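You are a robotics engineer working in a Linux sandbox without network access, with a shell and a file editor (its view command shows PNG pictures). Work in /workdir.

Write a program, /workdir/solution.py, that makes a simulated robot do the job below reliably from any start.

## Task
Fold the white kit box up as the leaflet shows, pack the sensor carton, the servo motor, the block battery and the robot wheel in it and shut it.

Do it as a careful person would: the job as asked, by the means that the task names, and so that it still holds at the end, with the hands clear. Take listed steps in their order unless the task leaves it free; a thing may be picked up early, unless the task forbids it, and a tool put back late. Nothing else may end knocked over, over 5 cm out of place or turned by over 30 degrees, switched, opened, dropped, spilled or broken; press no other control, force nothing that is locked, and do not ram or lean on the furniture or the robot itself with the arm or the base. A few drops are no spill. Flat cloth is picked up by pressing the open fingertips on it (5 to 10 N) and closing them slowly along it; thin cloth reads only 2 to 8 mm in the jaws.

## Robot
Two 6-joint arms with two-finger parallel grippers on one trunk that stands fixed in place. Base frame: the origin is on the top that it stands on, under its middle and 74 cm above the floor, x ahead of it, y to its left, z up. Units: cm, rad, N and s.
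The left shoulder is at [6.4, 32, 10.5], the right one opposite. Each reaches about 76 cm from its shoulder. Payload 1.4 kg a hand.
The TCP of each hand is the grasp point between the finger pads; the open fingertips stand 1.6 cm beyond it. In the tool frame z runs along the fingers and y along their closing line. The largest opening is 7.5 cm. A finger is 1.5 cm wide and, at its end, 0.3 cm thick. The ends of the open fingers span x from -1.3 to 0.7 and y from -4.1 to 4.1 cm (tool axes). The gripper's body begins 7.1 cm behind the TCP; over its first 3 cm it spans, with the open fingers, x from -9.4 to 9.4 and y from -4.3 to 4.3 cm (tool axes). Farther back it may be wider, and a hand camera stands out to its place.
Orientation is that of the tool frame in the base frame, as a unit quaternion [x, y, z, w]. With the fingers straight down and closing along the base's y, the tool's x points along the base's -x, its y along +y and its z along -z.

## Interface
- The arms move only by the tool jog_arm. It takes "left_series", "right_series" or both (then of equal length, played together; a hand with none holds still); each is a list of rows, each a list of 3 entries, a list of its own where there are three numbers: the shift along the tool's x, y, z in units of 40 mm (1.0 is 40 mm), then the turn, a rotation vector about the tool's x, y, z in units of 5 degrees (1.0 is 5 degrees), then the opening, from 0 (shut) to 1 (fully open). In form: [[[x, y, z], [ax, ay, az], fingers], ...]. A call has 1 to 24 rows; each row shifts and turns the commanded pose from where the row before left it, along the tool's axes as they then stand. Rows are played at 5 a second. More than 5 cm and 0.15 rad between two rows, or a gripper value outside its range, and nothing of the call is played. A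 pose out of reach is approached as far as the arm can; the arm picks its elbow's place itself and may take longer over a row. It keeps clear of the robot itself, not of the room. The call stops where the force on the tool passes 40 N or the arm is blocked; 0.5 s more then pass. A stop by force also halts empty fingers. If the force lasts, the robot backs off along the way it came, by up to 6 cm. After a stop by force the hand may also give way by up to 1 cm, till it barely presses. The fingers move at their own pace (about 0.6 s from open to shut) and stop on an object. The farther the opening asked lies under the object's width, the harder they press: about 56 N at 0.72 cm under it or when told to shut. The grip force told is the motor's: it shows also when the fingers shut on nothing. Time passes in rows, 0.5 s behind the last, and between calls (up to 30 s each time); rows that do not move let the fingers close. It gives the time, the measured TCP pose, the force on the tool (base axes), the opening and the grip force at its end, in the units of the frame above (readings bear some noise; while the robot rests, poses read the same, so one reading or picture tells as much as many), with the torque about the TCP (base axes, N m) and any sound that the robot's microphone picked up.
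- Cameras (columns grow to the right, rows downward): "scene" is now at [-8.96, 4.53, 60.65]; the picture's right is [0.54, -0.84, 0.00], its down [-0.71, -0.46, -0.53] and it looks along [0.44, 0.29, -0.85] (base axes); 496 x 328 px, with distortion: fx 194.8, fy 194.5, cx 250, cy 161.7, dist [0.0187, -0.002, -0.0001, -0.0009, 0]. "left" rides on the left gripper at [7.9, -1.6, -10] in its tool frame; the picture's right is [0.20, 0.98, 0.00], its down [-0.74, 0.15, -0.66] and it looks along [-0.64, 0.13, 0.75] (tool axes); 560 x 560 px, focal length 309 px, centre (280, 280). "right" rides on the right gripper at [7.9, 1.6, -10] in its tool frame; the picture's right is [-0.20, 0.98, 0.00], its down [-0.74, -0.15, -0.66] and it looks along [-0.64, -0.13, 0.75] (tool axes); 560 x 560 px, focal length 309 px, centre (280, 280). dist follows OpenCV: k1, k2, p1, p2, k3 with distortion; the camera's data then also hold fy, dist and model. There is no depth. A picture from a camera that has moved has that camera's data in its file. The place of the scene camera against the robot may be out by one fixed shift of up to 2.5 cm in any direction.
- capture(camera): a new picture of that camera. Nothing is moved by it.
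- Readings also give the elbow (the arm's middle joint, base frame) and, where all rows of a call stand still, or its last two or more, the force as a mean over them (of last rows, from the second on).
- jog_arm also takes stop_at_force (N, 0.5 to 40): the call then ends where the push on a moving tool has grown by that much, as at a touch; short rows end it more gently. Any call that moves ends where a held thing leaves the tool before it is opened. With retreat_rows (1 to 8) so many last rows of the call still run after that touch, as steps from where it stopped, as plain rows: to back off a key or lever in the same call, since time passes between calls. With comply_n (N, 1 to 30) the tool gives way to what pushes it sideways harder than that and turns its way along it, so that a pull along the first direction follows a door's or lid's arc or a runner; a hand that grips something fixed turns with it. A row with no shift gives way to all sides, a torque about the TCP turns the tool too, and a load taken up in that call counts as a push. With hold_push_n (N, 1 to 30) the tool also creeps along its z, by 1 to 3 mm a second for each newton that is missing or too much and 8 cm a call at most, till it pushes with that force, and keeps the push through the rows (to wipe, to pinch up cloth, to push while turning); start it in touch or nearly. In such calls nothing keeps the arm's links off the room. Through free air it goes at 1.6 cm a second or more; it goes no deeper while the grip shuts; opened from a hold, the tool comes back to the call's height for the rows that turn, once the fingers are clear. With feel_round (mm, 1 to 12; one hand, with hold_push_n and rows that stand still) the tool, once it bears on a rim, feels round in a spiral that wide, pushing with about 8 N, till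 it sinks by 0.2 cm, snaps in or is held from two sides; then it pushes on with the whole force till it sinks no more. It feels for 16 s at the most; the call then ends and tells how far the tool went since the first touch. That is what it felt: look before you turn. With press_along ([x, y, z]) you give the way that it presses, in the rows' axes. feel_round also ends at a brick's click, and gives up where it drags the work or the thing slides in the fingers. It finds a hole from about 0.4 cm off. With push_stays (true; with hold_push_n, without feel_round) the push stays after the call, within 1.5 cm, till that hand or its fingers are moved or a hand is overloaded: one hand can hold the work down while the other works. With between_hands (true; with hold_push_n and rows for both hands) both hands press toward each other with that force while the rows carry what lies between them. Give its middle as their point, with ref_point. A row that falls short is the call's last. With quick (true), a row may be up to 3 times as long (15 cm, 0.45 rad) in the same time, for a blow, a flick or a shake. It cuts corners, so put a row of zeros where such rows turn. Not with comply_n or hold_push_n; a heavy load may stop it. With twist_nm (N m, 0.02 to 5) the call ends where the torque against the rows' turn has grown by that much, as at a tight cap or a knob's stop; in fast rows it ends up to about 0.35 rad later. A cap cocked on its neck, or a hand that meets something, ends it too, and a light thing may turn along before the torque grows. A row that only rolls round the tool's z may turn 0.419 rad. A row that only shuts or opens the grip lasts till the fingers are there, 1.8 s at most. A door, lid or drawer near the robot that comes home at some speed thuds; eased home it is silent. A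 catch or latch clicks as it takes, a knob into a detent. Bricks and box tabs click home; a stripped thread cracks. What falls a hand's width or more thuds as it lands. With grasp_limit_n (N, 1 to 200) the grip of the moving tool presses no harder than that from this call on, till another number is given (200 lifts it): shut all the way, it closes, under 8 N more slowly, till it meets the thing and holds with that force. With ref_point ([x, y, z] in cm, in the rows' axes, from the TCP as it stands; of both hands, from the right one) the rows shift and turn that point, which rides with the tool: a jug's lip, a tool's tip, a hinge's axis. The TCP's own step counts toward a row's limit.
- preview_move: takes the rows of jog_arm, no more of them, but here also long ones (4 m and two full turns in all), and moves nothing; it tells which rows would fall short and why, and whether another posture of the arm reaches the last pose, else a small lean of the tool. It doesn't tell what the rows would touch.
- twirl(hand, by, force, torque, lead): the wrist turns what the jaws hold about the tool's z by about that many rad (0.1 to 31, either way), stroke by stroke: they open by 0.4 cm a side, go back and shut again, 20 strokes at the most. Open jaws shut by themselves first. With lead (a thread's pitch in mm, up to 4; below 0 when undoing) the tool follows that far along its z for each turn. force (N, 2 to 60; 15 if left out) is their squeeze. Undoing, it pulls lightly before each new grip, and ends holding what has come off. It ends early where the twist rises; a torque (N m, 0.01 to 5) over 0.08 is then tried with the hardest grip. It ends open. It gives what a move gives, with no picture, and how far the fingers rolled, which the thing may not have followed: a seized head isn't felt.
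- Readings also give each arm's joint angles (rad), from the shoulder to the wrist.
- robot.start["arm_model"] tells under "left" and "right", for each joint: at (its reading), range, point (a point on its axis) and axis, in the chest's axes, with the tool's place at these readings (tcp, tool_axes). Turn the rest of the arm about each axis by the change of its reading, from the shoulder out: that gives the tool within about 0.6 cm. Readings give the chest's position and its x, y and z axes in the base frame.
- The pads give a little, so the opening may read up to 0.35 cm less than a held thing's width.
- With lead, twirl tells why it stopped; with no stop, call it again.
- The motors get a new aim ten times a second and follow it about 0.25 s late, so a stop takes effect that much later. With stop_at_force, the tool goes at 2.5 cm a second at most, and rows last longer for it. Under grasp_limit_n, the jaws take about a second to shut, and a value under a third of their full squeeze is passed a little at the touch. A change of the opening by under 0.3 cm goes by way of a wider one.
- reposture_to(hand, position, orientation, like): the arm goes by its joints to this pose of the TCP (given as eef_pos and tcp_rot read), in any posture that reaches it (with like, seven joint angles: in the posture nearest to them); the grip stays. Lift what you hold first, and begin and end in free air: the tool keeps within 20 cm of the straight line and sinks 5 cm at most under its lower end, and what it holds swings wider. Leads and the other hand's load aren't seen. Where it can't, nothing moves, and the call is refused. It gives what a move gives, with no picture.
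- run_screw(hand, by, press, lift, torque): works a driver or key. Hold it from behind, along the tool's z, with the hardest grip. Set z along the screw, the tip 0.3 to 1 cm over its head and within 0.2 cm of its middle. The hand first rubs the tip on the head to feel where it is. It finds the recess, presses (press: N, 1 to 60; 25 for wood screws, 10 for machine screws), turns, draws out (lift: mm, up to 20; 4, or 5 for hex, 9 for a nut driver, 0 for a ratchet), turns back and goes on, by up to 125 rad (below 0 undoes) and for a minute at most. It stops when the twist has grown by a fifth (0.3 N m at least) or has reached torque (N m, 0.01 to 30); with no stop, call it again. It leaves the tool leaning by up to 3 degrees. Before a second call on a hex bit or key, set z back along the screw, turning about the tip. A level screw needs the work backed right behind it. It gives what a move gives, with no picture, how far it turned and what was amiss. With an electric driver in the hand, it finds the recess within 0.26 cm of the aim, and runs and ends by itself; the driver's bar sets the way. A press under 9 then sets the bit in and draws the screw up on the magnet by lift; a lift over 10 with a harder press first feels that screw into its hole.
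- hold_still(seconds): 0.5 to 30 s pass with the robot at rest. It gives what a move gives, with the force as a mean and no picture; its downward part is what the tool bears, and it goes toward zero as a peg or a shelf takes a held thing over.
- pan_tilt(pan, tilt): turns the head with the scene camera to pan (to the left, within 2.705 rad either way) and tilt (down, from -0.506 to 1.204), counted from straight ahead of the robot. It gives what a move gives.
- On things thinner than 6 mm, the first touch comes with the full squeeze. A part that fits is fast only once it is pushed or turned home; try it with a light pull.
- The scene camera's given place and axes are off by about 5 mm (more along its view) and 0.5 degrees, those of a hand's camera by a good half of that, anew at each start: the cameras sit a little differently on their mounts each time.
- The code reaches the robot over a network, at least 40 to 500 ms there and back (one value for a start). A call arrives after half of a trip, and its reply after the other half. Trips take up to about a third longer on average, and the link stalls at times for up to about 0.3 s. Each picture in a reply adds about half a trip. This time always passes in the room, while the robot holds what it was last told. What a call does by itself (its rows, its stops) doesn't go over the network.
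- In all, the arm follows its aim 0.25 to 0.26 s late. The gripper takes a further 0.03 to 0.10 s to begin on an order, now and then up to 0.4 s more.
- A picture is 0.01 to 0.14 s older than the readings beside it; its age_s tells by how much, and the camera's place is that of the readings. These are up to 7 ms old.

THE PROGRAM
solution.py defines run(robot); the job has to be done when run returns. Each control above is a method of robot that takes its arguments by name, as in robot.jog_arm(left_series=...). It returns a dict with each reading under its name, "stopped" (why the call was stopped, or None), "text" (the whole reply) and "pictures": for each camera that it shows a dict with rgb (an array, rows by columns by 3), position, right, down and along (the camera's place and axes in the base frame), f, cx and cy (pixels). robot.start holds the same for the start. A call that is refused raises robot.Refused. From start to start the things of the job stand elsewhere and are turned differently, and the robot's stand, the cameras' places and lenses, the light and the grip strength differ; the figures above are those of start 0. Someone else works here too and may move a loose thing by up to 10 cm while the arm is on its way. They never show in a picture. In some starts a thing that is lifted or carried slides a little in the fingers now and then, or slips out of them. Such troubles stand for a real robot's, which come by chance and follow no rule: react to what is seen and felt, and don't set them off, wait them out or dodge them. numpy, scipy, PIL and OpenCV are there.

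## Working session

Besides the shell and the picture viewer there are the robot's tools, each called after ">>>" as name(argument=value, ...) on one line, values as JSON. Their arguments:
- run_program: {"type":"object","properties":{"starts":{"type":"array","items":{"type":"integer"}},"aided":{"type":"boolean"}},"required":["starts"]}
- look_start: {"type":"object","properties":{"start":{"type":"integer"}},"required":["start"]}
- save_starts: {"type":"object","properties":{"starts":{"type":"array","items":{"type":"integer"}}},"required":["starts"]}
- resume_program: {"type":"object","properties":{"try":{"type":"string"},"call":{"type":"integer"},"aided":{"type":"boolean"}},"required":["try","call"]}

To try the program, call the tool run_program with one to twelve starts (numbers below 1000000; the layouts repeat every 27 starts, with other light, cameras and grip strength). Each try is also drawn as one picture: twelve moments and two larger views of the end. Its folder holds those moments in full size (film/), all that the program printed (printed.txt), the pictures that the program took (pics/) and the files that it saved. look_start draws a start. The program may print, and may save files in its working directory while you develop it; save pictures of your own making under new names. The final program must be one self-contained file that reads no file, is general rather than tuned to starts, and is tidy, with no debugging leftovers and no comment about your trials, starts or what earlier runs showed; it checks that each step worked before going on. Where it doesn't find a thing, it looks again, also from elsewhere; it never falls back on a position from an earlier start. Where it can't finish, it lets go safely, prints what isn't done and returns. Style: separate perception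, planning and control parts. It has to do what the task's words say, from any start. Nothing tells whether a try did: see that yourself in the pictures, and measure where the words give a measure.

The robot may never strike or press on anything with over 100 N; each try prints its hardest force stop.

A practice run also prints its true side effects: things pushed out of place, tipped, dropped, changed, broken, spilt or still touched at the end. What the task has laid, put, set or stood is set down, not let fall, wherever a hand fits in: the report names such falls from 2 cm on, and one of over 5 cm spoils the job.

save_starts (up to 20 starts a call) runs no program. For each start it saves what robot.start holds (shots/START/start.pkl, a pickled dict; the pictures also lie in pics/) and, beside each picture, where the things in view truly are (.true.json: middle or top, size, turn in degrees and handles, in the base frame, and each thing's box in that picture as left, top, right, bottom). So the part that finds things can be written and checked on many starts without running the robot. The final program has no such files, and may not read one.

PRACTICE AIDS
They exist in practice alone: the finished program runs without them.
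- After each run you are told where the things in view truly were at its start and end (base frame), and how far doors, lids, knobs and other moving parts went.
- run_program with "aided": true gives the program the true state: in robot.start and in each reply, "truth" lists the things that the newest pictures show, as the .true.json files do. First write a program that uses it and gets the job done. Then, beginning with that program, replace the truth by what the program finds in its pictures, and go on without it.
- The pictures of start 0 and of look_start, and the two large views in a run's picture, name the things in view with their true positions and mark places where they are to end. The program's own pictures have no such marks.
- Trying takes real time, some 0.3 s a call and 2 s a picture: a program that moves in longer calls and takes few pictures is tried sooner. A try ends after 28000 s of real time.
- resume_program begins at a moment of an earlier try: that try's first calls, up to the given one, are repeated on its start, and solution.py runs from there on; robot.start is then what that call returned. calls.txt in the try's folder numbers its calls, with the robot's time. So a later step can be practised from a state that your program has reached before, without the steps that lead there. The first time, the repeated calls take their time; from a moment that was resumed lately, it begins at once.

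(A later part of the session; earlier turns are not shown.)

```bash
cd /workdir && cat > /tmp/t36.py <<'E'
exec(open('/workdir/tools/lib.py').read())
import re,os,sys
for run in sys.argv[1:]:
    txt=open('runs/%s/out.txt'%run).read(); log,S=load(run)
    for m in re.finditer(r'ready +t(\d+) \[\S+ (\w) S([+-]) \S+ \S+\][^\n]*\ngripped t(\d+)',txt):
        c=call_at(log,int(m[4])-0.5); h={'l':'left','r':'right'}[m[2]]
        looks=[l for l in S['looks'] if l[0]<=c]; E=Estimate(); vars(E).update(pickle.loads(looks[-1][2]))
        placed=fold(E.angles)
        rim=np.vstack([np.linspace(p.outline,np.roll(p.outline,1,0),6).reshape(-1,2)@placed[n][0][:,:2].T+placed[n][1] for n,p in PANELS.items()]); rim=rim[rim[:,2]>1.5]
        r=log[c][2]; p0=np.array(r[h+'_eef_pos']); R0=Rotation.from_quat(r[h+'_tcp_rot']).as_matrix(); p,R=p0,R0
        tp=lambda p,R:E.true_pose(h,inverse(h,p,R)[0]); P0,Q0=tp(p0,R0)
        W=E.origin+rim@E.heading.T; best=(99,); F=0
        for n,k,r in log[c+1:c+7]:
            rows=k.get(h+'_series')
            if not rows or rows[-1][2]>0.1: break
            F=max(F,np.linalg.norm(r[h+'_ft_force'][:2]))
            for s,a,_ in rows:
                p=p+R@np.array(s)*4; R=R@from_rotvec(np.radians(5)*np.array(a)); P,Q=tp(p,R); yaw=to_rotvec(Q@Q0.T); M=Q@Q0.T; yaw=np.arctan2(M[1,0]-M[0,1],M[0,0]+M[1,1])
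                w=(W-P0)@turn(Z,yaw).T+P
                for nm,f in (('mast',0*X),('L',shoulder('left')),('R',shoulder('right'))):
                    d=np.linalg.norm((w-f)[:,:2],axis=1)
                    if d.min()<best[0]: best=(round(float(d.min()),1),nm,(w[d.argmin()]-f*[1,1,0]).round(1),round(np.degrees(yaw+E.x[38]))%360)
        if best[0]<10: print(run,m[1],h,best,'F%.0f'%F,txt[m.end():].split('\n')[1][:110])
E
python3 /tmp/t36.py $(ls runs | grep '^05[567]') | sed -E 's/ +/ /g; s/array//' | cut -c1-190; grep -n "^def body_clearance" -B8 -A12 src/*.py | cut -d- -f3- | head -40
```

```text
055_start163 407 right (5.9, 'mast', ([5.9, 0.5, 2.9]), 154) F3 slid t424 [-6.9 4.1 14.5] F[ 0. -0. 2.] w0.01 S-=80 box [24.2, 0.5, 0.2] -100.0 t0 est [ 24.1 0.3 169.1
055_start163 542 right (7.3, 'mast', ([ 6.9, -2.2, 1.8]), 168) F2 look r True 216 0.87 WT10~1(1) IW10~1(20)
055_start163 888 right (8.0, 'mast', ([7.6, 2.6, 3.8]), 301) F3 slid t898 [-4.1 -3.8 13.3] F[-0. -1. 2.] w0.00 box [26.4, -12.0, 0.2] 31.0 t0 est [ 25.9 -12. 299.9]
055_start174 328 left (8.0, 'R', ([6.6, 4.5, 4. ]), 13) F3 slid t336 [-1.6 1.6 13.1] F[-0. 0. 1.] w0.00 box [22.6, -13.5, 0.2] 119.0 t0 est [ 22. -13.7 389.4]
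055_start174 847 right (7.1, 'R', ([6.2, 3.5, 5.4]), 221) F4 slid t864 [-3.5 -2.7 12.7] F[1. 1. 6.] w0.00 WT=79 box [15.4, -16.8, 0.2] -51.0 t0 est [ 14.9 -16.7 580.1]
055_start174 873 right (6.6, 'R', ([5.7, 3.3, 4.7]), 220) F4 slid t882 [-4.5 1.3 13. ] F[ 0. -0. 3.] w0.01 box [15.2, -16.5, 0.2] -50.0 t0 est [ 14.9 -16.7 581. ]
055_start174 1053 right (8.1, 'R', ([7.1, 3.8, 5.4]), 206) F4 slid t1069 [-1.2 -0.1 11. ] F[ 0. 1. -1.] w0.00 box [20.7, -10.1, 0.2] -160.0 t0 est [ 19.9 -10.1 470.7]
055_start174 1082 right (9.6, 'R', ([9.5, 1.9, 1.7]), 79) F6 slid t1091 [-6.7 -4.4 15. ] F[-0. 0. 1.] w0.00 box [26.8, -4.0, 0.2] 170.0 t0 est [ 26.2 -3.9 440.4]
055_start175 257 left (9.4, 'mast', ([9. , 2.8, 2.7]), 320) F1 slid t266 [-6. 4.4 14.4] F[-0. -1. -0.] w0.00 box [23.2, 1.6, 0.2] 49.0 t0 est [ 23.9 2.2 320.2]
055_start175 386 left (9.2, 'mast', ([8.7, 3.1, 3.8]), 316) F5 slid t401 [-9.9 1.3 14. ] F[ 0. -0. 1.] w0.00 S+=82 box [23.0, -0.7, 0.2] -81.0 t0 est [ 24. -0. 190.9
055_start175 635 left (8.3, 'L', ([ 6.5, -5.1, 4.8]), 139) F8 slid t648 [-1.2 1.1 12.9] F[-0. -0. -0.] w0.00 box [11.6, 12.5, 0.2] -132.0 t0 est [ 12.2 13. 139.9]
055_start175 879 left (7.1, 'mast', ([5.3, 4.7, 5.3]), 155) F3 slid t891 [-2.7 -4.1 16.1] F[-0. 0. 0.] w0.01 be-=86 box [18.8, 2.3, 0.2] -52.0 t0 est [ 19.6 2.8 219.2
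055_start175 902 right (9.3, 'mast', ([7.8, 5.1, 3.8]), 301) F4 slid t914 [-9.5 -3. 12.6] F[ 0. -0. 1.] w0.01 box [25.4, -10.2, 0.2] 28.0 t0 est [ 26.7 -9.6 299.6]
055_start176 313 left (8.1, 'L', ([ 7.9, -1.7, 4.1]), 5) F2 slid t323 [-3.7 -3.5 9.4] F[0. 1. 1.] w0.01 box [21.1, 2.6, 0.2] 70.0 t0 est [ 22.4 2.3 -20.7]
055_start176 422 right (7.7, 'mast', ([ 7.6, -1.1, 3.4]), 336) F4 slid t439 [-8.1 2. 14. ] F[-0. 1. 2.] w0.00 S-=82 box [22.8, 0.4, 0.2] -78.0 t0 est [ 24. 0.2 -169
055_start176 991 left (9.7, 'mast', ([8.5, 4.7, 5.4]), 157) F5 slid t1006 [-4.6 -6.8 14.4] F[-1. -0. 0.] w0.01 box [19.9, 0.5, 0.2] -30.0 t0 est [ 21.1 0.3 -120.5]
055_start176 1018 right (8.7, 'mast', ([8.1, 3.2, 5.1]), 300) F3 slid t1028 [ 0.5 -1. 12.6] F[-1. -1. -1.] w0.01 box [25.0, -11.7, 0.2] 31.0 t0 est [ 25.9 -12.1 -59.6]
055_start177 439 left (6.4, 'mast', ([ 6.4, -0. , 1.8]), 157) F1 slid t454 [-3.4 -5.1 13.2] F[ 1. -0. 2.] w0.00 S+=82 box [24.0, 0.1, 0.2] -101.0 t0 est [ 24. 0.4 170. 
055_start177 689 left (8.4, 'L', ([ 6.4, -5.4, 5.2]), 139) F8 slid t701 [-2.5 1.4 15.3] F[-1. -0. -0.] w0.01 WT=84 be+=87 box [12.6, 13.8, 0.2] -131.0 t0 est [ 12.4 13
055_start177 924 left (8.3, 'mast', ([ 7.9, -2.6, 4.2]), 59) F4 slid t935 [-2.8 5.5 14.4] F[-1. 0. 3.] w0.00 box [26.4, 12.0, 0.2] 149.0 t0 est [26.2 12.1 60. ]
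055_start179 190 right (8.0, 'mast', ([5.2, 6.1, 0.4]), 11) F3 slid t202 [-1.8 -4.1 15.7] F[-1. -0. 1.] w0.00 S+=80 box [19.6, 0.0, 0.2] 101.0 t0 est [ 18.8 -0. 369. ]
055_start179 214 left (9.2, 'mast', ([5.7, 7.2, 1.4]), 13) F1 slid t221 [-1.1 8.8 12.2] F[1. 0. 2.] w0.01 S+=80 box [22.5, 2.1, 0.2] 112.0 t0 est [ 21.5 1.8 379.5]
055_start179 442 right (6.7, 'mast', ([ 6.7, -0.5, 3.9]), 37) F6 slid t455 [-5.9 1.8 13.4] F[0. 0. 2.] w0.01 S-=82 box [31.2, -7.2, 0.2] -159.0 t0 est [ 29.9 -7.7 469. ]
055_start179 498 right (5.6, 'mast', ([ 5.3, -1.8, 3.7]), 330) F3 slid t515 [-5.1 -0.6 12.5] F[ 1. -0. 1.] w0.02 S-=82 box [24.2, 0.7, 0.2] 42.0 t0 est [ 23.3 0.4 310.1]
055_start179 526 left (7.8, 'mast', ([7.4, 2.3, 1. ]), 229) F2 look l True 183 0.87 WT10~1(5)
055_start179 617 left (8.0, 'mast', ([7.9, 1.3, 1.4]), 235) F4 slid t634 [-4.3 2.8 13.6] F[ 0. -0. 2.] w0.00 box [19.0, 4.0, 0.2] 122.0 t0 est [ 18.2 3.7 389.5]
055_start179 646 right (9.5, 'mast', ([9.4, 1.4, 4.8]), 57) F2 slid t657 [-13. -0.3 14.2] F[-0. 0. 1.] w0.01 box [31.2, -7.2, 0.2] -159.0 t0 est [ 29.8 -7.9 468.2]
055_start179 790 right (7.7, 'R', ([5.5, 5.4, 5.4]), 201) F5 look r True 177 0.92 WT82~0(86)
055_start179 974 right (9.3, 'R', ([6.2, 6.9, 4.9]), 229) F0 look r True 197 0.92 WT82~0(86)
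055_start181 167 left (9.6, 'mast', ([7.3, 6.2, 1.9]), 7) F3 slid t176 [-3.2 5.8 10.5] F[1. 0. 2.] w0.00 box [22.7, 2.1, 0.2] 109.0 t0 est [ 22.3 2. 379.1]
055_start181 456 left (7.1, 'mast', ([7. , 0.7, 3.3]), 37) F6 slid t470 [ 2.6 -8.6 13.6] F[-0. -0. 0.] w0.00 S-=81 box [20.4, 6.0, 0.2] -111.0 t0 est [ 20.2 5.9 519.6
055_start181 913 left (8.7, 'L', ([ 4.8, -7.3, 5. ]), 129) F4 slid t926 [-0.7 4.2 14.8] F[ 1. -1. 6.] w0.01 box [14.6, 15.8, 0.2] -141.0 t0 est [ 14. 15.7 490. ]
055_start181 1155 right (8.7, 'mast', ([ 8. , -3.3, 5. ]), 59) F5 slid t1168 [-9.5 1.4 12.7] F[-0. -0. 3.] w0.00 box [26.3, 12.0, 0.2] 149.0 t0 est [ 25.8 12. 419.5]
055_start182 382 left (8.5, 'mast', ([8.5, 0.3, 3.9]), 28) F6 look l True 185 0.90 WT5~6(1) IW7~6(12)
055_start182 766 right (8.4, 'R', ([6.6, 5.2, 4.8]), 221) F5 look r True 176 0.82 WT82~0(86) IW97~0(93)
055_start184 184 right (7.0, 'R', ([4.8, 5.1, 3.5]), 48) F1 slid t201 [ 3.6 3.2 11.1] F[ 0. -1. 1.] w0.02 box [31.0, -22.0, 0.2] -129.0 t0 est [ 29.7 -22.1 140.4]
055_start184 274 right (6.5, 'R', ([4.5, 4.6, 3.6]), 319) F4 slid t293 [-2.5 -2.2 16.3] F[-2. -0. 4.] w0.01 box [27.4, -26.3, 0.2] 50.0 t0 est [ 26. -26.3 320. ]
055_start184 435 right (6.9, 'R', ([5.3, 4.4, 3.9]), 319) F2 look r True 199 0.98 WT5~2(1)
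055_start185 301 right (8.5, 'R', ([6.9, 4.9, 3.9]), 5) F2 slid t310 [ 0.9 -7. 12.6] F[0. 0. 2.] w0.00 box [21.9, -6.0, 0.2] 81.0 t0 est [21.9 -6.1 -9.5]
055_start185 1068 right (6.3, 'mast', ([ 5.6, -3. , 3.5]), 347) F4 slid t1084 [-5. 0. 13.] F[-0. -0. 3.] w0.00 box [27.9, -6.2, 0.2] 160.0 t0 est [ 28.1 -6.6 430. ]
055_start186 608 right (7.3, 'R', ([3.6, 6.4, 5. ]), 241) F4 look r True 155 0.82 be+89~1(86)
055_start186 628 right (7.0, 'R', ([3.3, 6.1, 4.8]), 240) F3 slid t634 [-2.7 -3.5 12.2] F[0. 0. 0.] w0.00 box [19.3, -18.9, 0.2] -37.0 t0 est [ 19.9 -18.4 235.1]
055_start186 640 right (7.4, 'R', ([3.8, 6.4, 5. ]), 241) F5 slid t647 [-2.5 3. 8.8] F[-1. -0. -1.] w0.01 box [19.5, -18.8, 0.2] -37.0 t0 est [ 20.1 -18.3 235.7]
055_start186 778 right (7.8, 'mast', ([ 2.8, -7.3, 4.8]), 209) F6 slid t786 [-5.3 -2. 11.3] F[-1. -0. 1.] w0.00 box [12.7, -11.9, 0.2] -61.0 t0 est [ 13.2 -11.6 211.1]
055_start186 901 right (9.2, 'R', ([8.9, 2.5, 5.1]), 260) F3 slid t912 [-7.2 -0.7 12.8] F[-0. -0. 3.] w0.00 LID=-0 box [23.3, -22.6, 0.2] -13.0 t0 est [ 24.2 -21.9 259
055_start186 988 right (9.4, 'R', ([8.5, 4. , 4.5]), 259) F3 slid t1000 [-7.5 1.7 15.4] F[-0. 2. 3.] w0.01 box [26.1, -2.9, 0.2] -83.0 t0 est [ 26.4 -2.1 189.5]
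055_start188 198 left (7.4, 'mast', ([ 7.1, -2.2, 3. ]), 329) F2 slid t212 [ 2.2 -1.7 11.8] F[-0. 1. 2.] w0.02 S-=79 box [23.5, 0.1, 0.2] 60.0 t0 est [ 22.6 -0.2 -30.3]
055_start188 436 left (8.0, 'mast', ([ 8. , -0.4, 3.9]), 323) F5 look l True 192 0.94 WT7~1(2) IW8~1(13)
055_start188 1007 right (8.1, 'mast', ([7.6, 2.8, 3.9]), 301) F2 slid t1018 [-6.8 -3.3 11.1] F[-0. -1. 2.] w0.02 box [27.2, -11.7, 0.2] 31.0 t0 est [ 25.9 -12. -59.9]
056_start192 412 right (9.0, 'R', ([4.1, 8. , 4.1]), 337) F2 slid t420 [ 0.6 -1.2 9.3] F[-0. 1. -1.] w0.00 S-=81 box [25.1, -20.3, 0.2] 50.0 t0 est [ 23.9 -20. 320.1
056_start192 600 right (7.1, 'R', ([5.4, 4.6, 4.4]), 320) F4 look r True 179 0.92 IW8~3(12) WT6~2(2)
056_start192 940 right (7.2, 'mast', ([ 6.5, -3.1, 4. ]), 150) F2 slid t951 [-2.3 2.7 13.4] F[-1. 0. 1.] w0.00 S-=90 box [13.4, -8.0, 0.2] -120.0 t0 est [ 12.3 -8.1 149.
056_start192 1180 right (8.4, 'mast', ([ 7.4, -3.9, 4.6]), 149) F1 slid t1189 [-7.4 -8.5 11.7] F[1. 1. 4.] w0.00 box [27.1, -8.1, 0.2] -160.0 t0 est [ 25.9 -8.1 110.1]
056_start193 235 right (7.5, 'R', ([7.5, 1.2, 3.7]), 0) F1 slid t243 [-0.4 1.5 13.2] F[-1. 1. -1.] w0.01 box [23.2, -10.2, 0.2] 71.0 t0 est [ 23.8 -10.4 -19.5]
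056_start193 974 right (7.8, 'R', ([7.2, 2.8, 3.6]), 48) F4 slid t987 [-5.4 0.5 13.2] F[-0. -0. 0.] w0.01 box [31.9, -11.5, 0.2] 150.0 t0 est [ 32.6 -11.9 59.8]
056_start193 1224 right (8.2, 'R', ([ 7.1, 4.2, 12.3]), 12) F3 slid t1243 [-8. -4.5 14.9] F[ 0. -0. 4.] w0.00 box [32.8, -11.6, 0.2] 2.0 t0 est [ 33.6 -12.1 -88.8]
056_start194 168 right (8.5, 'R', ([6.9, 5. , 3. ]), 311) F2 slid t179 [-2.5 -4.8 14.3] F[-0. -1. 4.] w0.00 S-=81 box [27.0, -28.1, 0.2] 39.0 t0 est [ 27.7 -27.8 -49.5
056_start194 377 right (8.3, 'R', ([6.9, 4.7, 5. ]), 310) F3 look r True 185 0.89 IW8~2(12)
056_start194 894 right (7.7, 'mast', ([ 7. , -3.2, 5.4]), 159) F3 slid t910 [-2.1 9.5 11.8] F[-1. 1. 3.] w0.00 box [13.6, -4.5, 0.2] -112.0 t0 est [ 14.1 -4.4 159.6]
056_start194 1009 right (9.2, 'mast', ([ 9. , -1.6, 5.1]), 161) F4 slid t1022 [-5.8 -1.5 12.3] F[-0. -0. 2.] w0.00 box [25.4, -26.4, 0.2] -31.0 t0 est [ 26.2 -26.1 240.5]
056_start194 1094 right (9.7, 'R', ([9.1, 3.6, 5. ]), 238) F1 look r True 184 0.80 LID6~1(0) FL40~1(48)
056_start195 902 right (9.3, 'mast', ([ 7.4, 5.5, 11.8]), 320) F2 look r True 193 0.81 WT82~0(86) IW97~0(93)
056_start196 152 right (8.6, 'mast', ([6. , 6.2, 0.6]), 1) F3 slid t164 [ 1.2 -1.8 13.3] F[-0. -0. 2.] w0.00 box [19.5, -2.8, 0.2] 88.0 t0 est [ 18.1 -2.5 358.8]
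056_start196 176 left (9.5, 'mast', ([6.6, 6.9, 1.4]), 3) F2 slid t183 [ 4.8 8.6 13.5] F[-0. 1. 4.] w0.02 box [23.3, 1.6, 0.2] 109.0 t0 est [ 21.9 2.3 379.8]
056_start196 394 left (6.6, 'mast', ([6.5, 1.4, 3.3]), 35) F7 look l True 177 0.97 WT4~2(1)
056_start196 827 left (8.8, 'L', ([ 5. , -7.2, 5.1]), 129) F3 slid t840 [-2.2 2. 10. ] F[-0. -0. -0.] w0.00 S+=90 box [15.8, 15.4, 0.2] -141.0 t0 est [ 13.9 16. 490.
056_start196 1014 right (8.8, 'mast', ([ 8. , -3.6, 3.3]), 60) F2 slid t1024 [-12.5 -1.2 13.7] F[ 0. -0. 2.] w0.00 box [27.7, 11.4, 0.2] 149.0 t0 est [ 25.9 12. 420.5]
056_start200 238 right (9.2, 'mast', ([6.5, 6.5, 1.7]), 11) F3 slid t253 [-5.5 -3.8 15.5] F[-1. -0. 0.] w0.00 S+=81 box [20.5, -0.4, 0.2] 99.0 t0 est [ 20. -0.3 368.7]
056_start200 443 right (7.0, 'mast', ([ 6.2, -3.2, 4.1]), 306) F6 look r True 178 0.94 WT8~2(1)
056_start200 569 left (7.1, 'L', ([-3.6, -6.1, 1.2]), 185) F1 look l True 202 0.91 WT9~1(1) IW10~2(18)
056_start205 371 left (6.2, 'mast', ([ 5.4, -3.1, 5.5]), 149) F2 slid t387 [ 0.9 -0. 13.6] F[-0. -1. 1.] w0.01 S-=81 box [15.1, -1.8, 0.2] -121.0 t0 est [ 13.9 -1.9 509.
056_start205 505 right (6.4, 'mast', ([ 5.4, -3.5, 4.5]), 146) F4 slid t524 [-2.1 -2.1 16. ] F[ 1. -1. 3.] w0.00 S-=81 box [21.1, -0.2, 0.2] 60.0 t0 est [ 20. -0. 330.2]
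056_start205 716 left (8.9, 'R', ([4.8, 7.6, 5. ]), 229) F3 slid t724 [-12.7 1. 13.2] F[-1. 0. 1.] w0.00 box [13.2, -14.0, 0.2] -40.0 t0 est [ 12.2 -13.9 230.3]
056_start207 284 left (8.9, 'L', ([ 8.3, -3.4, 3.6]), 350) F1 slid t294 [-4.1 2.1 14.2] F[-0. -0. 0.] w0.00 box [24.1, 2.1, 0.2] 49.0 t0 est [ 24.3 2.4 319.9]
056_start207 408 left (9.6, 'mast', ([9.1, 2.9, 3.9]), 316) F7 look l True 175 0.86 WT7~1(1) IW11~2(17)
056_start207 684 left (8.4, 'L', ([ 6.4, -5.4, 5. ]), 139) F3 slid t697 [-0.6 4.7 12.6] F[-0. -1. 4.] w0.00 S+=90 box [12.4, 13.6, 0.2] -132.0 t0 est [ 12.4 13.8 139.
056_start207 936 right (8.7, 'mast', ([ 8. , -3.5, 3.8]), 59) F1 slid t948 [-10.2 0.3 10.6] F[ 0. -0. 3.] w0.00 box [25.9, 11.3, 0.2] 148.0 t0 est [25.9 11.7 59.4]
056_start210 509 right (7.3, 'R', ([5.6, 4.7, 4.3]), 139) F3 look r True 163 0.90 WT8~3(2) IW10~3(14)
056_start210 534 right (7.8, 'R', ([6.8, 3.8, 4.1]), 336) F4 look r True 161 0.93 WT7~2(2) IW9~2(14)
056_start210 554 right (8.0, 'R', ([4.8, 6.4, 4.3]), 327) F0 look r True 173 0.92 WT7~1(2) IW10~2(14)
056_start210 656 right (6.1, 'R', ([6. , 1.2, 4. ]), 344) F5 look r True 176 0.86 WT7~1(2) IW10~1(14)
056_start210 678 right (7.8, 'R', ([ 7.8, -0. , 5. ]), 67) F1 slid t687 [-9.8 -7. 15.5] F[ 1. -1. -2.] w0.01 S-=80 box [25.1, -28.6, 0.2] -170.0 t0 est [ 23.8 -28.1 99
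056_start210 784 right (8.9, 'R', ([8.7, 1.9, 4.8]), 96) F4 slid t796 [-7.1 -9.2 8.5] F[-0. 2. -3.] w0.00 box [37.5, -18.9, 0.2] 110.0 t0 est [ 36.1 -18.5 19.8]
056_start211 202 left (9.4, 'mast', ([ 7.8, -5.1, 3.3]), 0) F2 slid t210 [ 1.8 4.6 10.4] F[-0. 1. 4.] w0.00 S+=81 box [21.8, -13.7, 0.2] 90.0 t0 est [ 20.3 -13.5 360.5
056_start211 391 right (6.7, 'R', ([4.5, 5. , 3.4]), 4) F3 look r True 185 0.89 WT5~2(1)
056_start211 417 right (9.0, 'R', ([6.3, 6.4, 4. ]), 165) F5 look r True 173 0.93 WT5~1(1)
056_start211 767 right (8.3, 'R', ([4.5, 7. , 4.7]), 150) F2 look r True 159 0.79 WT82~0(78) IW97~0(101)
056_start211 970 right (7.5, 'R', ([ 7.3, -1.9, 1.1]), 69) F5 look r True 164 0.86 WT82~0(78) IW97~0(101)
056_start214 196 right (6.7, 'R', ([-3.8, 5.5, 1.7]), 71) F4 slid t209 [ 0.9 -0.7 10.1] F[ 1. -1. 4.] w0.00 box [13.9, -15.6, 0.2] 157.0 t0 est [ 13.4 -15.6 427.2]
056_start214 302 right (5.4, 'mast', ([5.3, 1.2, 3.2]), 293) F4 slid t321 [-0.1 -2.8 11. ] F[ 1. 0. -0.] w0.00 box [18.1, -2.2, 0.2] 21.0 t0 est [ 17.6 -2. 290.6]
056_start214 410 right (5.0, 'mast', ([5. , 0.7, 4. ]), 294) F3 look r True 150 0.86 IW8~2(13) WT7~2(2)
056_start214 430 right (7.5, 'R', ([1.7, 7.4, 3.9]), 93) F2 look r True 165 0.85 IW9~2(13) WT7~1(2)
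056_start214 521 right (7.9, 'R', ([5.6, 5.5, 3.3]), 109) F1 look r True 178 0.86 WT7~1(2)
056_start214 709 right (9.3, 'mast', ([ 6.2, -6.9, 3.4]), 106) F0 slid t716 [-4.4 1.4 13.6] F[-1. 0. -1.] w0.01 box [20.1, -10.1, 0.2] -160.0 t0 est [ 19.7 -10. 469.8]
057_start216 166 left (7.3, 'mast', ([ 7. , -2.2, 3.7]), 329) F4 slid t178 [ 6.5 -2.8 11.3] F[0. 1. 2.] w0.00 S-=81 box [23.5, 0.2, 0.2] 59.0 t0 est [ 22.4 -0. -30.4]
057_start216 323 left (7.8, 'mast', ([ 7.7, -1.3, 3.2]), 325) F5 look l True 225 0.88 WT6~1(1) IW9~1(13)
057_start216 594 left (8.0, 'L', ([ 6.3, -4.8, 4.2]), 139) F4 slid t606 [-1.1 6. 11. ] F[-1. -1. 4.] w0.01 box [13.5, 13.9, 0.2] -130.0 t0 est [ 12.2 13.8 -219.6]
057_start216 800 left (8.8, 'mast', ([ 8.2, -3.1, 4.3]), 60) F2 slid t812 [-5.7 6. 10.9] F[-1. 1. 5.] w0.02 box [27.1, 12.1, 0.2] 150.0 t0 est [ 25.9 12. -299.5]
057_start225 428 right (7.4, 'R', ([-4.8, 5.6, 2.1]), 71) F2 slid t437 [ 4.5 4.2 11.3] F[ 1. -0. 5.] w0.00 box [14.4, -15.4, 0.2] 159.0 t0 est [ 13.3 -15.5 67.4]
057_start225 528 right (6.3, 'R', ([6. , 2.1, 3.6]), 2) F3 slid t542 [ 4.1 -3.1 14.4] F[ 2. -2. 6.] w0.00 be-=2 S+=78 box [13.2, -8.1, 0.2] 71.0 t0 est [ 12.3 -8. 
057_start225 639 right (8.2, 'mast', ([6. , 5.5, 1.9]), 338) F3 slid t647 [-4.9 3.1 14.6] F[ 0. -1. 3.] w0.00 S+=84 box [22.9, -11.9, 0.2] 62.0 t0 est [ 21.9 -12. -29.7
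057_start225 695 right (6.1, 'R', ([0.4, 6.1, 3.5]), 104) F12 look r False 148 0.13 IW8~5(12) FW-0~5(4) WT5~5(0) BW0~0(-14) S+84~10(73) S-88~5(59)
057_start226 247 right (8.9, 'mast', ([8.9, 0.5, 3.9]), 320) F5 slid t265 [-5.6 -3.6 13.3] F[ 0. -0. 2.] w0.00 S+=82 box [24.5, -0.6, 0.2] 50.0 t0 est [ 24. -0.6 -39.3]
057_start226 355 right (8.9, 'mast', ([ 8.6, -2.1, 3.3]), 320) F2 look r True 202 0.93 WT5~2(1)
057_start226 678 right (8.8, 'R', ([4.9, 7.4, 5.3]), 231) F4 slid t691 [-6.8 -3.3 10.4] F[0. 1. 5.] w0.01 S-=90 box [14.4, -15.6, 0.2] -40.0 t0 est [ 14.2 -15.5 -129.
057_start227 186 right (6.6, 'mast', ([6.5, 0.6, 3.8]), 10) F5 slid t201 [-4.6 -4.4 15.5] F[-2. 0. 4.] w0.00 S+=79 box [20.3, -6.3, 0.2] 99.0 t0 est [ 19.9 -6.4 369.4]
057_start227 372 left (6.9, 'mast', ([ 6. , -3.5, 2.9]), 307) F3 slid t390 [-3.9 -3.5 12.5] F[ 0. -0. -0.] w0.00 S+=79 box [16.7, 9.4, 0.2] -69.0 t0 est [ 16. 9.3 201.2]
057_start227 656 left (7.4, 'L', ([ 5.9, -4.5, 5.1]), 139) F5 slid t671 [-8. 4.7 10.5] F[-1. -0. 4.] w0.00 WT=80 box [15.0, 15.8, 0.2] -140.0 t0 est [ 14.4 15.8 130.
057_start227 859 left (9.3, 'mast', ([8. , 4.8, 4.5]), 170) F3 slid t871 [-2. -4.5 11.5] F[-0. -0. 0.] w0.01 box [21.0, -0.4, 0.2] -30.0 t0 est [ 20.4 -0.4 239.8]
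057_start227 881 right (8.5, 'mast', ([7.9, 3.1, 4.8]), 300) F0 slid t890 [ 4.9 5.8 11.9] F[-0. 0. 2.] w0.01 box [26.6, -12.0, 0.2] 30.0 t0 est [ 25.9 -12. 299.8]
057_start228 303 left (8.1, 'R', ([6.4, 5.1, 4.5]), 10) F3 slid t314 [ 8.1 3.6 15.5] F[-0. -1. 0.] w0.00 S+=80 box [22.8, -13.7, 0.2] 119.0 t0 est [ 22.4 -13.6 390.
057_start228 1113 right (7.0, 'R', ([4.9, 5.1, 3.9]), 221) F4 look r True 193 0.76 WT107~3(93) IW90~3(86)
057_start228 1326 right (8.9, 'R', ([6.5, 6. , 4.5]), 219) F4 look r True 206 0.72 WT107~2(93)
057_start228 1350 right (9.2, 'R', ([9. , 1.7, 1.3]), 79) F1 look r True 170 0.78 WT107~2(93)
057_start230 256 left (7.6, 'mast', ([ 7.3, -1.9, 3.1]), 340) F2 slid t267 [ 1.4 -0.4 17.8] F[0. 0. 1.] w0.00 S-=82 box [21.0, 2.6, 0.2] 70.0 t0 est [ 22. 2.2 -20.3]
057_start230 397 left (5.9, 'mast', ([ 5.9, -0. , 2.4]), 205) F8 slid t413 [-9. -4.6 9.7] F[-0. 0. 1.] w0.00 S+=82 box [22.9, 0.6, 0.2] -78.0 t0 est [ 23.9 0.2 -168
057_start232 149 left (9.6, 'mast', ([6.2, 7.3, 1.5]), 1) F3 slid t164 [-3.8 0.2 13.8] F[-0. 1. 2.] w0.00 S+=79 box [23.3, 2.0, 0.2] 109.0 t0 est [ 22.2 2.2 379.8]
057_start232 358 right (6.3, 'mast', ([ 6.3, -0.2, 2.9]), 41) F1 slid t374 [-5.6 2.9 11.8] F[ 0. 0. -1.] w0.00 S-=79 box [14.8, -8.0, 0.2] -101.0 t0 est [ 13.7 -7.8 529.
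057_start232 485 right (6.5, 'mast', ([ 5.1, -4.1, 5. ]), 194) F2 slid t495 [-3.3 -1.3 11.8] F[-0. 0. 2.] w0.00 box [17.0, -8.4, 0.2] -41.0 t0 est [ 15.8 -8.2 589.9]
057_start232 508 left (8.7, 'mast', ([ 7.1, -5.1, 4.8]), 234) F2 slid t518 [-6.4 0.3 15.6] F[ 1. -0. -0.] w0.00 S+=79 box [29.2, 11.6, 0.2] -21.0 t0 est [ 28.1 11.9 610.3
057_start232 662 left (7.8, 'mast', ([7.7, 0.5, 4.6]), 240) F0 slid t672 [-9.9 -5.9 11.6] F[-0. 0. 3.] w0.00 box [19.6, 1.8, 0.2] -30.0 t0 est [ 18.6 2.1 600.5]
057_start232 680 left (7.4, 'mast', ([ 6.7, -3.1, 5. ]), 240) F5 slid t690 [-12.8 -5.8 13. ] F[-0. 0. 0.] w0.02 box [12.9, -14.0, 0.2] -41.0 t0 est [ 12.1 -13.8 590.1]
057_start235 160 left (9.2, 'mast', ([6.8, 6.2, 1.9]), 4) F2 slid t170 [-0.5 5.5 11.3] F[1. 0. 4.] w0.00 box [22.3, 1.8, 0.2] 109.0 t0 est [ 21.8 1.8 379. ]
057_start235 381 left (8.0, 'mast', ([7.7, 1.9, 4.1]), 35) F5 look l True 212 0.91 WT6~1(1)
057_start235 667 left (8.8, 'L', ([ 4.9, -7.3, 5.2]), 129) F4 slid t680 [-2.9 8.1 11.6] F[-0. -0. 0.] w0.01 S+=90 box [14.5, 15.8, 0.2] -141.0 t0 est [ 14. 15.7 489.
057_start235 859 left (8.8, 'mast', ([ 8.2, -3.2, 4.9]), 60) F2 slid t871 [-3.4 2.8 9.6] F[ 0. -1. -1.] w0.01 box [26.3, 12.0, 0.2] 149.0 t0 est [ 25.7 11.9 420.1]
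057_start237 294 right (9.2, 'mast', ([ 5.4, -7.4, 1.6]), 329) F6 slid t310 [ 5.2 -5. 9.5] F[-0. 0. 1.] w0.02 S-=82 box [21.4, -6.4, 0.2] 60.0 t0 est [ 20.1 -6.2 -30.1]
057_start237 518 right (9.8, 'mast', ([ 6.1, -7.7, 1.9]), 328) F3 look r True 188 0.95 WT8~3(2) IW9~3(15)
057_start237 857 right (8.5, 'R', ([4.7, 7. , 5.3]), 231) F3 slid t871 [-1.5 -2.7 11.6] F[ 0. -0. 3.] w0.00 S-=90 box [15.4, -16.0, 0.2] -40.0 t0 est [ 14. -15.8 -1
057_start237 1087 left (9.7, 'R', ([5.7, 7.8, 5. ]), 229) F2 slid t1097 [-11.6 -1.8 9.8] F[-1. 0. 0.] w0.00 W+=102 box [25.1, -22.1, 0.2] -30.0 t0 est [ 23.8 -22
057_start238 192 right (6.6, 'R', ([4.8, 4.5, 3.9]), 47) F3 slid t204 [1.1 4. 9.3] F[2. 1. 2.] w0.01 box [29.6, -24.0, 0.2] -161.0 t0 est [ 27.9 -23.9 109.2]
057_start238 361 right (8.2, 'R', ([7.9, 2. , 3.9]), 13) F3 look r True 176 0.90 WT7~3(1) IW8~4(16)
057_start238 454 right (7.2, 'R', ([6.9, 2.1, 5. ]), 78) F4 look r True 180 0.84 WT7~1(1) IW9~2(16) S+63~2(68)
057_start238 585 right (7.5, 'R', ([3.8, 6.4, 5.3]), 170) F1 slid t594 [-9.6 -2.2 17. ] F[0. 0. 2.] w0.00 LID=-0 S+=82 box [19.8, -16.3, 0.2] -101.0 t0 est [ 18.2 -16.3
057_start238 643 right (7.6, 'R', ([5.1, 5.6, 4.4]), 168) F2 slid t652 [-8.8 -4.4 13.4] F[1. 0. 4.] w0.00 S-=81 box [29.5, -22.1, 0.2] -150.0 t0 est [ 27.9 -22.1 120.4]
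057_start238 773 right (8.2, 'R', ([3.5, 7.4, 5.1]), 159) F8 slid t783 [ 5.1 0.8 13.3] F[-0. 1. -1.] w0.01 box [18.0, -14.0, 0.2] -98.0 t0 est [ 16.3 -15.2 171.8]
057_start238 793 right (8.4, 'R', ([1.5, 8.3, 4.9]), 170) F3 slid t801 [-4.3 1.3 10.8] F[-0. -0. 3.] w0.00 WT=82 be+=87 S-=92 box [14.8, -12.9, 0.2] -109.0 t0 est [ 1
057_start238 1012 right (8.5, 'R', ([3.6, 7.6, 4.7]), 161) F5 slid t1023 [-4.5 2.5 14.3] F[-0. 0. 2.] w0.00 box [23.6, -11.7, 0.2] -180.0 t0 est [ 22. -11.8 90.2]
057_start238 1074 right (8.3, 'R', ([5.7, 6. , 4.8]), 231) F5 slid t1090 [-13. -8.4 11.7] F[-1. 0. 4.] w0.00 be-=89 box [24.3, -24.8, 0.2] -41.0 t0 est [ 22.6 -24.9
057_start238 1293 right (8.3, 'R', ([6.1, 5.6, 1.6]), 233) F1 slid t1303 [ 3.1 -1.9 15.4] F[-1. -0. 3.] w0.00 S+=90 box [29.3, -17.8, 0.2] 29.0 t0 est [ 27.7 -17.8 298.
057_start240 655 right (7.5, 'R', ([4.4, 6.1, 4.7]), 241) F8 slid t670 [-1.7 -2.9 10.6] F[-0. -0. 3.] w0.00 S+=92 box [18.9, -19.0, 0.2] -39.0 t0 est [ 19.3 -18.3 233.
057_start240 676 right (7.5, 'R', ([4.1, 6.3, 5.4]), 240) F6 slid t682 [ 0.3 8.1 12.8] F[ 0. -1. 4.] w0.00 box [19.0, -18.7, 0.2] -38.0 t0 est [ 19.5 -18.1 234.5]
057_start240 691 right (7.4, 'R', ([3.9, 6.3, 5. ]), 240) F4 slid t699 [-8.1 4. 15. ] F[ 0. -0. 2.] w0.00 WT=83 box [19.2, -18.8, 0.2] -38.0 t0 est [ 19.9 -18.2 234.
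057_start240 847 right (8.2, 'mast', ([ 5.8, -5.9, 4.5]), 210) F3 slid t856 [-2. 0.1 12.9] F[-1. -0. 1.] w0.03 box [15.8, -10.6, 0.2] -62.0 t0 est [ 16.2 -10. 210.1]
057_start240 987 left (8.7, 'mast', ([ 6.8, -5.5, 5.1]), 206) F5 slid t1002 [-4. 1.8 14. ] F[-0. 0. 2.] w0.00 S-=90 box [31.6, -1.2, 0.2] 178.0 t0 est [31.7 -0.4 89.7]
057_start241 198 right (9.9, 'R', ([-3.2, 9.4, 2.3]), 41) F3 slid t213 [ 3.3 3.3 11.8] F[ 0. -0. 2.] w0.00 S+=80 box [16.4, -16.2, 0.2] 140.0 t0 est [ 15.9 -16.3 409.
057_start241 315 right (5.7, 'mast', ([ 5.7, -0.2, 4.1]), 290) F1 slid t337 [ 4. -3.7 16.5] F[1. 0. 2.] w0.00 S+=80 box [18.4, -2.6, 0.2] 20.0 t0 est [ 17.8 -2.6 290.5]
057_start241 445 right (6.1, 'mast', ([5.9, 1.6, 5.1]), 290) F1 look r True 167 0.94 IW7~2(12)
057_start241 470 left (5.2, 'mast', ([ 5. , -1.5, 3.8]), 292) F6 look l True 171 0.79 IW8~2(12) WT5~2(2)
057_start241 498 right (7.7, 'R', ([2.1, 7.4, 3.8]), 93) F2 slid t514 [-6.9 2.6 13.5] F[ 1. -0. 3.] w0.00 S+=65 box [24.0, -16.1, 0.2] -110.0 t0 est [ 23.7 -16.2 519
057_start241 597 right (9.6, 'R', ([7.5, 6. , 2.2]), 156) F3 look r True 134 0.93 WT6~1(2)
    for panel, R, t, lowest, highest in panels:
        near = np.flatnonzero(np.maximum(lowest - points, points - highest).max(1) < sizes + enough)
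        local = (points[near] - t) @ R
        beside = (local[:, :2] @ panel.normals.T - (panel.outline * panel.normals).sum(1)).max(1, initial=0)
        gaps[low[near]] = np.minimum(gaps[low[near]], np.hypot(beside, local[:, 2] - CARD / 2) - CARD / 2 - sizes[near])
    return gaps.reshape(centres.shape[:-1]).min(-1, initial=enough)


src/c_plan.py:122:def body_clearance(hand, centres, radii):
    """Room toward the mast, the arm's own upper arm and the feet of both arms."""
    own = len(radii) - 11
    hand_balls, upper_arm = (centres[..., :own, :], radii[:own]), (centres[..., -4:, :], np.array([4, 4.5, 5.5, 7]))
    feet = [np.hypot(np.linalg.norm(centres[..., :own, :2] - shoulder(arm)[:2], axis=-1), np.maximum(centres[..., :own, 2] - top, 0)) - size
            for arm, top, size in ((hand, 8, FOOT_RADIUS - 1.5), (OTHER[hand], 12, FOOT_RADIUS))]
    feet += [np.linalg.norm(np.maximum(abs(centres[..., :own, :] - shoulder(hand) * [1, 1, 0]) - FOOT_PLATE, 0), axis=-1) - 0.5]
    return np.min([(np.linalg.norm(centres[..., :2], axis=-1) - MAST_RADIUS - np.minimum(radii, 4.4)).min(-1),
                   mutual_clearance(hand_balls, upper_arm), (np.min(feet, 0) - radii[:own]).min(-1)], 0)


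def mutual_clearance(a, b):
    squares = (a[0] ** 2).sum(-1)[..., :, None] + (b[0] ** 2).sum(-1)[..., None, :] - 2 * a[0] @ np.swapaxes(b[0], -1, -2)
```

```bash
cd /workdir && python3 - <<'E'
exec(open('tools/ed.py').read())
sub('src/c_shapes.py',"""        ready, clear = at(start, gap=1.3), at(rest - 10, gap=0.6)
        return [[from_above(ready, 7), ready], arc,""","""        ready, clear = at(start, gap=1.3), at(rest - 10, gap=0.6)
        beside = ready.shifted(np.interp(self.angles['side', self.name[1]], (55, 78), (3.5, 0)) * self.name[1] * Y * (start < 30))
        return [[from_above(beside, 7), ready], arc,""")
sub('src/c_shapes.py','''

class Part:''','''

class Prop(Square):
    """Raises a side that has sunk too low for its ears to be folded."""

    @staticmethod
    def due(angles, name, tries):
        return angles[name] < 62 and min(angles[ear, name[1]] for ear in ('front ear', 'back ear')) < 60


class Part:''')
sub('src/c_shapes.py',"""STAGES = ((WALLS, (EdgeLift, Overbend)), (('inner wall',), (EdgeLift,)), (FRONT_EARS + BACK_EARS, (EarFold,)), (WALLS, (Square,)),
          (('front wall',), (FrontRoll,)),""","""STAGES = ((WALLS, (EdgeLift, Overbend)), (WALLS, (Prop,)), (('inner wall',), (EdgeLift,)), (FRONT_EARS + BACK_EARS, (EarFold,)),
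          (WALLS, (Square,)), (('front wall',), (FrontRoll,)),""")
sub('src/e_job.py',"EarFold: self.bend, Square: self.square,","EarFold: self.bend, Square: self.square, Prop: self.square,")
sub('src/e_job.py',"""        self.follow(hand, carry)
        self.follow(hand, leave, 200)
""","""        self.follow(hand, carry)
        if self.arms.width(hand) > 1.8:
            leave = [stop.but(opening=FULL_OPENING) for stop in leave[:1] + leave]
        self.follow(hand, leave, 200)
""")
sub('src/b_zscene.py',"def find_box(views, angles, edges, near=None):","def find_box(views, angles, edges, near=None, turned=48):")
sub('src/b_zscene.py',"""        poses = poses_on(edges, near[0] + np.array([-15, 16]), near[1] + np.array([-15, 16]), np.degrees(near[2]) + np.arange(-48, 49, 6), -5, 2.0)""",
"""        poses = poses_on(edges, *(near[:2, None] + [-15, 16]), np.degrees(near[2]) + np.arange(-turned, turned + 1, 6), -5, 2.0)""")
sub('src/e_job.py',"""        for least in (0.6, 0.3):
""","""        for least, turned in ((0.6, 48), (0.3, 120 if self.angles['back wall'] < 25 else 48)):
""")
sub('src/e_job.py',"self.room.table_edges, self.estimate.x[36:]), change)","self.room.table_edges, self.estimate.x[36:], turned), change)")
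E
sed -n '/^class EdgeLift/,/def __init__/p;/^class Overbend/,/def __init__/p' src/c_shapes.py | grep -A3 "def due"
cat > tools/final.py <<'E'
import glob,re,ast
s=''.join(open(f).read() for f in sorted(glob.glob('/workdir/src/[a-f]_*.py')))
s=s.replace("    def note(self, tag, hand=None):\n        pass\n\n","")
s=re.sub(r"^ +self\.note\(.*\)\n","",s,flags=re.M).replace("fit = self.last_fit = ","fit = ")
assert 'note(' not in s and 'last_fit' not in s
ast.parse(s); open('/workdir/solution.py','w').write(s)
t=ast.parse(s); words=re.findall(r'\w+',s); import collections; c=collections.Counter(words)
names={n.name for n in ast.walk(t) if isinstance(n,(ast.FunctionDef,ast.ClassDef))}|{n.id for n in ast.walk(t) if isinstance(n,ast.Name) and isinstance(n.ctx,ast.Store)}|{n.attr for n in ast.walk(t) if isinstance(n,ast.Attribute) and isinstance(n.ctx,ast.Store)}|{(a.asname or a.name) for n in ast.walk(t) if isinstance(n,(ast.Import,ast.ImportFrom)) for a in n.names}
print(len(s.split('\n')),'lines; unused:',[n for n in names if c[n]==1],'longest',max(map(len,s.split('\n'))))
E
python3 tools/final.py; grep -n "#" solution.py | grep -v "# [=-]\{5\}" | cut -c1-190; grep -n "print(\|open(\|truth" solution.py; head -24 solution.py; cat src/f_run.py
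```

```text
    def due(angles, name, tries):
        if name == 'inner wall':
            return sum(angles[hinge] for hinge in FRONT_PARTS) < 11 and max(angles[ear] for ear in FRONT_EARS) < 40
        return angles[name] < 11 and free_to_bend(angles, name)
--
    def due(angles, name, tries):
        least = 70 if name in WALLS else (34 if name == 'flap' else 90) - 2 * max(tries - 2, 0)
        return angles[name] < least and free_to_bend(angles, name)

3144 lines; unused: ['JAW_STEP', 'run'] longest 176
22:# Models: the arms, the hands and the box
73:MAST = np.linspace((0, 0, 0), (-16, 0, 52), 30), np.r_[4.5, 4.5, [2.0] * 28]  # centres and radii of balls
75:JAW_STEP = 0.33  # the least change of the opening that the jaws make directly
154:# Cross-sections of a finger from its tip back: z, x of the back edge, and its thickness.
213:# The parts to pack: their length, width and height, and their place in the box. The wheel is round.
238:# Perception
411:# The hinges whose angles are sought together.
414:SPRUNG_FRONT = dict(zip(FRONT_PARTS, (50, 5, 76)))  # how the front rests once it has been rolled and has not caught
422:    SURPRISE = 9  # how much better angles that were not expected have to match
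671:# The ends of the open fingers as their outlines show them to the hand's camera, in the tool frame.
702:# The table and what stands on it, as the head camera shows them
709:# Each thing's hue, how far it may be off, and its least saturation.
879:# The parts
882:# What has the part's colour, as convex bodies in the part's own frame.
913:    seen |= (hull > 0) & (view.rgb[crop].min(2) > 130)  # labels and glare
938:# Planning
986:# Balls that fill a finger (from its inner face), the hand and its camera: x, y, z, radius.
1177:# The hands' paths for each fold, in the box frame. A path is a list of legs, each a list of stops: the
1178:# first leg leads from a hover to just short of the card, the last one away from it.
1181:CREASE = 1.7  # N cm that each cm of a crease resists with, once it is bent by ELASTIC degrees
1335:# Panels with a free edge: a place on the crease, the way out from it, and how far the edge lies.
1353:    EFFORTS = (25, 20, 0.012), (27, 22, 0.03), (26, 17, 0.012), (28, 25, 0.03)  # press, squeeze and dip of the outer finger, try after try
1491:    # The leading fingertip's u and z, the share of the lean that is left, the opening, and the push along u and z.
1687:    AJAR, LOWERED, FOLDED, ENTERED = 26, 20, 24, 12  # the lid's tilt, step by step
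1688:    TUCKED, SQUEEZE, PUSH = 104, 8.5, 17  # the flap's angle as it enters, the force that takes it there, and that on the lid
1689:    TRIES = (0, 0), (0.3, 0.3), (-0.2, 0.5), (0.6, 0.7)  # how much higher the hands keep, and how much farther they push the flap
1745:    HEIGHTS = 5.6, 6.0, 5.6  # of the fingertips: under the flap's edge, clear of the front wall, and on top of it
1779:        lift = -0.1 if name == 'front wall' else 0.2  # a pull on the front wall would draw its tabs
1851:        crowding = 1.3 if part.slot[0] < 0 else 0.3  # fingers that open toward the front push what lies there
1880:# The folds before packing, stage by stage. The panels of one stage may be taken in any order.
2141:    FOOTING = np.vstack([PANELS['bottom'].outline @ np.eye(2, 3), -8 * X])  # the open lid draws the box's weight backward
2223:# Control
2392:# The job
2418:    # --- looking with the head ---
2473:    # --- looking with the hands ---
2592:    # --- moving ---
2790:    # --- folding ---
2830:        except Blocked:  # the inner wall may give way so suddenly that a finger strikes the table
2991:    # --- packing ---
3108:    # --- the whole job ---
3135:            print(f'Not done: {", ".join(name for name, _ in steps)} ({trouble}).')
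"""Folds the kit box, packs the four parts into it and shuts it.

Lengths are in cm, angles of hinges in degrees, other angles in rad. The box frame has u toward the
front wall, v to the left of that and z up, with its origin on the table under the middle of the bottom.
"""
import collections
import contextlib
import copy
import functools
import itertools
import re

import cv2
import numpy as np
from scipy.ndimage import map_coordinates
from scipy.sparse import coo_matrix
from scipy.sparse.csgraph import dijkstra
from scipy.spatial import ConvexHull
from scipy.spatial.transform import Rotation

# ======================================================================================================
# Models: the arms, the hands and the box
# ======================================================================================================



def run(robot):
    Job(robot).carry_out()
```

```bash
cd /workdir && grep -h -A4 "^== EarFold" runs/05[67]*/out.txt | grep -o "^left.*S[+-]=[0-9]*" | grep -o "S[+-]=[0-9]*" | cut -d= -f2 | sort -n | tr '\n' ' '; echo; grep -c "^==" runs/057*/out.txt | sed 's/runs.057_start//; s/.out.txt//' | tr '\n' ' '; echo; grep "^== \|BLOCK\|^goal" runs/057_start228/out.txt | cut -c1-50 | sed -E 's/ +/ /g; s/== //; s/ box.*//' | tr '\n' ';' | cut -c1-2500
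```

```text
63 
216:32 225:19 226:33 227:31 228:42 230:34 232:33 235:32 237:41 238:39 240:32 241:20 
EdgeLift ('side', 1) t78;EdgeLift ('side', 1) t100 ;EdgeLift ('side', 1) t121 ;Overbend ('side', 1) t140 ;EdgeLift ('side', -1) t194 ;Overbend ('side', -1) t222 ;move inner wall t282 ;goal [ 22. -14. 30.] 0.0 t282 ;EdgeLift inner wall t314 ;EdgeLift inner wall t340 ;EdgeLift inner wall t365 ;EarFold ('front ear', 1) t390 ;EarFold ('front ear', -1) t419 ;move ('back ear', 1) t457 ;goal [ 24. -6. 180.01] 0.0 t457 ;EarFold ('back ear', 1) t492 ;EarFold ('back ear', -1) t522 ;BLOCKED the arm does not reach there t539;EarFold ('back ear', -1) t545 ;Square ('side', 1) t578 ;Square ('side', -1) t604 ;move front wall t625 ;goal [ 28. -16. 120.01] 0.0 t625 ;FrontRoll front wall t665 ;BLOCKED the arm does not reach there t748;FrontRoll front wall t759;FrontRoll front wall t897 ;EdgeLift ('wing', 1) t1043 ;EdgeLift ('wing', 1) t1074 ;move ('wing', 1) t1100 ;goal [ 14. -18. 220.02] 0.0 t1100 ;Overbend ('wing', 1) t1127 ;EdgeLift ('wing', -1) t1178 ;EarFold ('back ear', 1) t1208 ;EdgeLift flap t1234 ;Overbend flap t1267 ;move ('wing', -1) t1302 ;goal [26. -4. 80.01] 0.0 t1302 ;Overbend ('wing', -1) t1358 ;LidLift back wall t1408 ;LidSwing back wall t1444 ;pack sensor carton t1515 ;BLOCKED the fingers do not get down beside the sen;pack sensor carton t1562 ;BLOCKED the fingers do not get down beside the sen;pack sensor carton t1580 ;pack servo motor t1603;pack block battery t1628;pack robot wheel t1650;move lid t1703 ;goal [ 24. -6. 130.01] 0.0 t1703 ;LidShut lid t1731 ;
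```

```bash
cd /workdir && python3 - <<'E'
exec(open('tools/ed.py').read())
sub('src/c_shapes.py',"(55, 78), (3.5, 0))","(55, 82), (4, 0))")
sub('src/a_geometry.py',"JAW_STEP = 0.33  # the least change of the opening that the jaws make directly\n","")
E
grep -n JAW_STEP dev/*.py tools/*.py | head -3; timeout 100 python3 tools/dry.py 2 5 0 7 2>&1 | tail -30 | cut -c1-160 | grep -i "^L\|LidSh\|error\|not done"; python3 tools/final.py; rm -rf old/src_058; cp -r src old/src_058; cp solution.py old/solution_058.py; python3 -c "import solution"; python3 -c "
import random; r=random.Random(); s=[]
while len(s)<10:
    x=r.randrange(300,99999)
    if x%27 not in [y%27 for y in s]: s.append(x)
print(s,[x%27 for x in s])"
```

```text
L0/5 cpu 49 moves 5: EdgeL:si1[1.4] Overb:si1[1.5] EdgeL:si-1[1.5] Overb:si-1[2.5] move:inwa 
   >[26 12 60.] 0.0[0.7] LidSw:bawa[1.9] pack:seca[1.1] pack:semo[1.0] pack:blba[1.5] pack:rowh[1.4] pack:blba[1.5] LidSh:li[1.4]
L7/5 cpu 52 moves 6: EdgeL:si1[1.5] Overb:si1[1.9] move:si-1 
   >[ 26 0 280.02] 0.0[1.5] pack:blba[0.0] pack:rowh[0.7] pack:blba[1.5] LidSh:li[1.5]
3143 lines; unused: ['run'] longest 176
[73722, 95283, 11597, 2906, 17279, 6940, 7443, 65333, 4962, 37255] [12, 0, 14, 17, 26, 1, 18, 20, 21, 22]
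```

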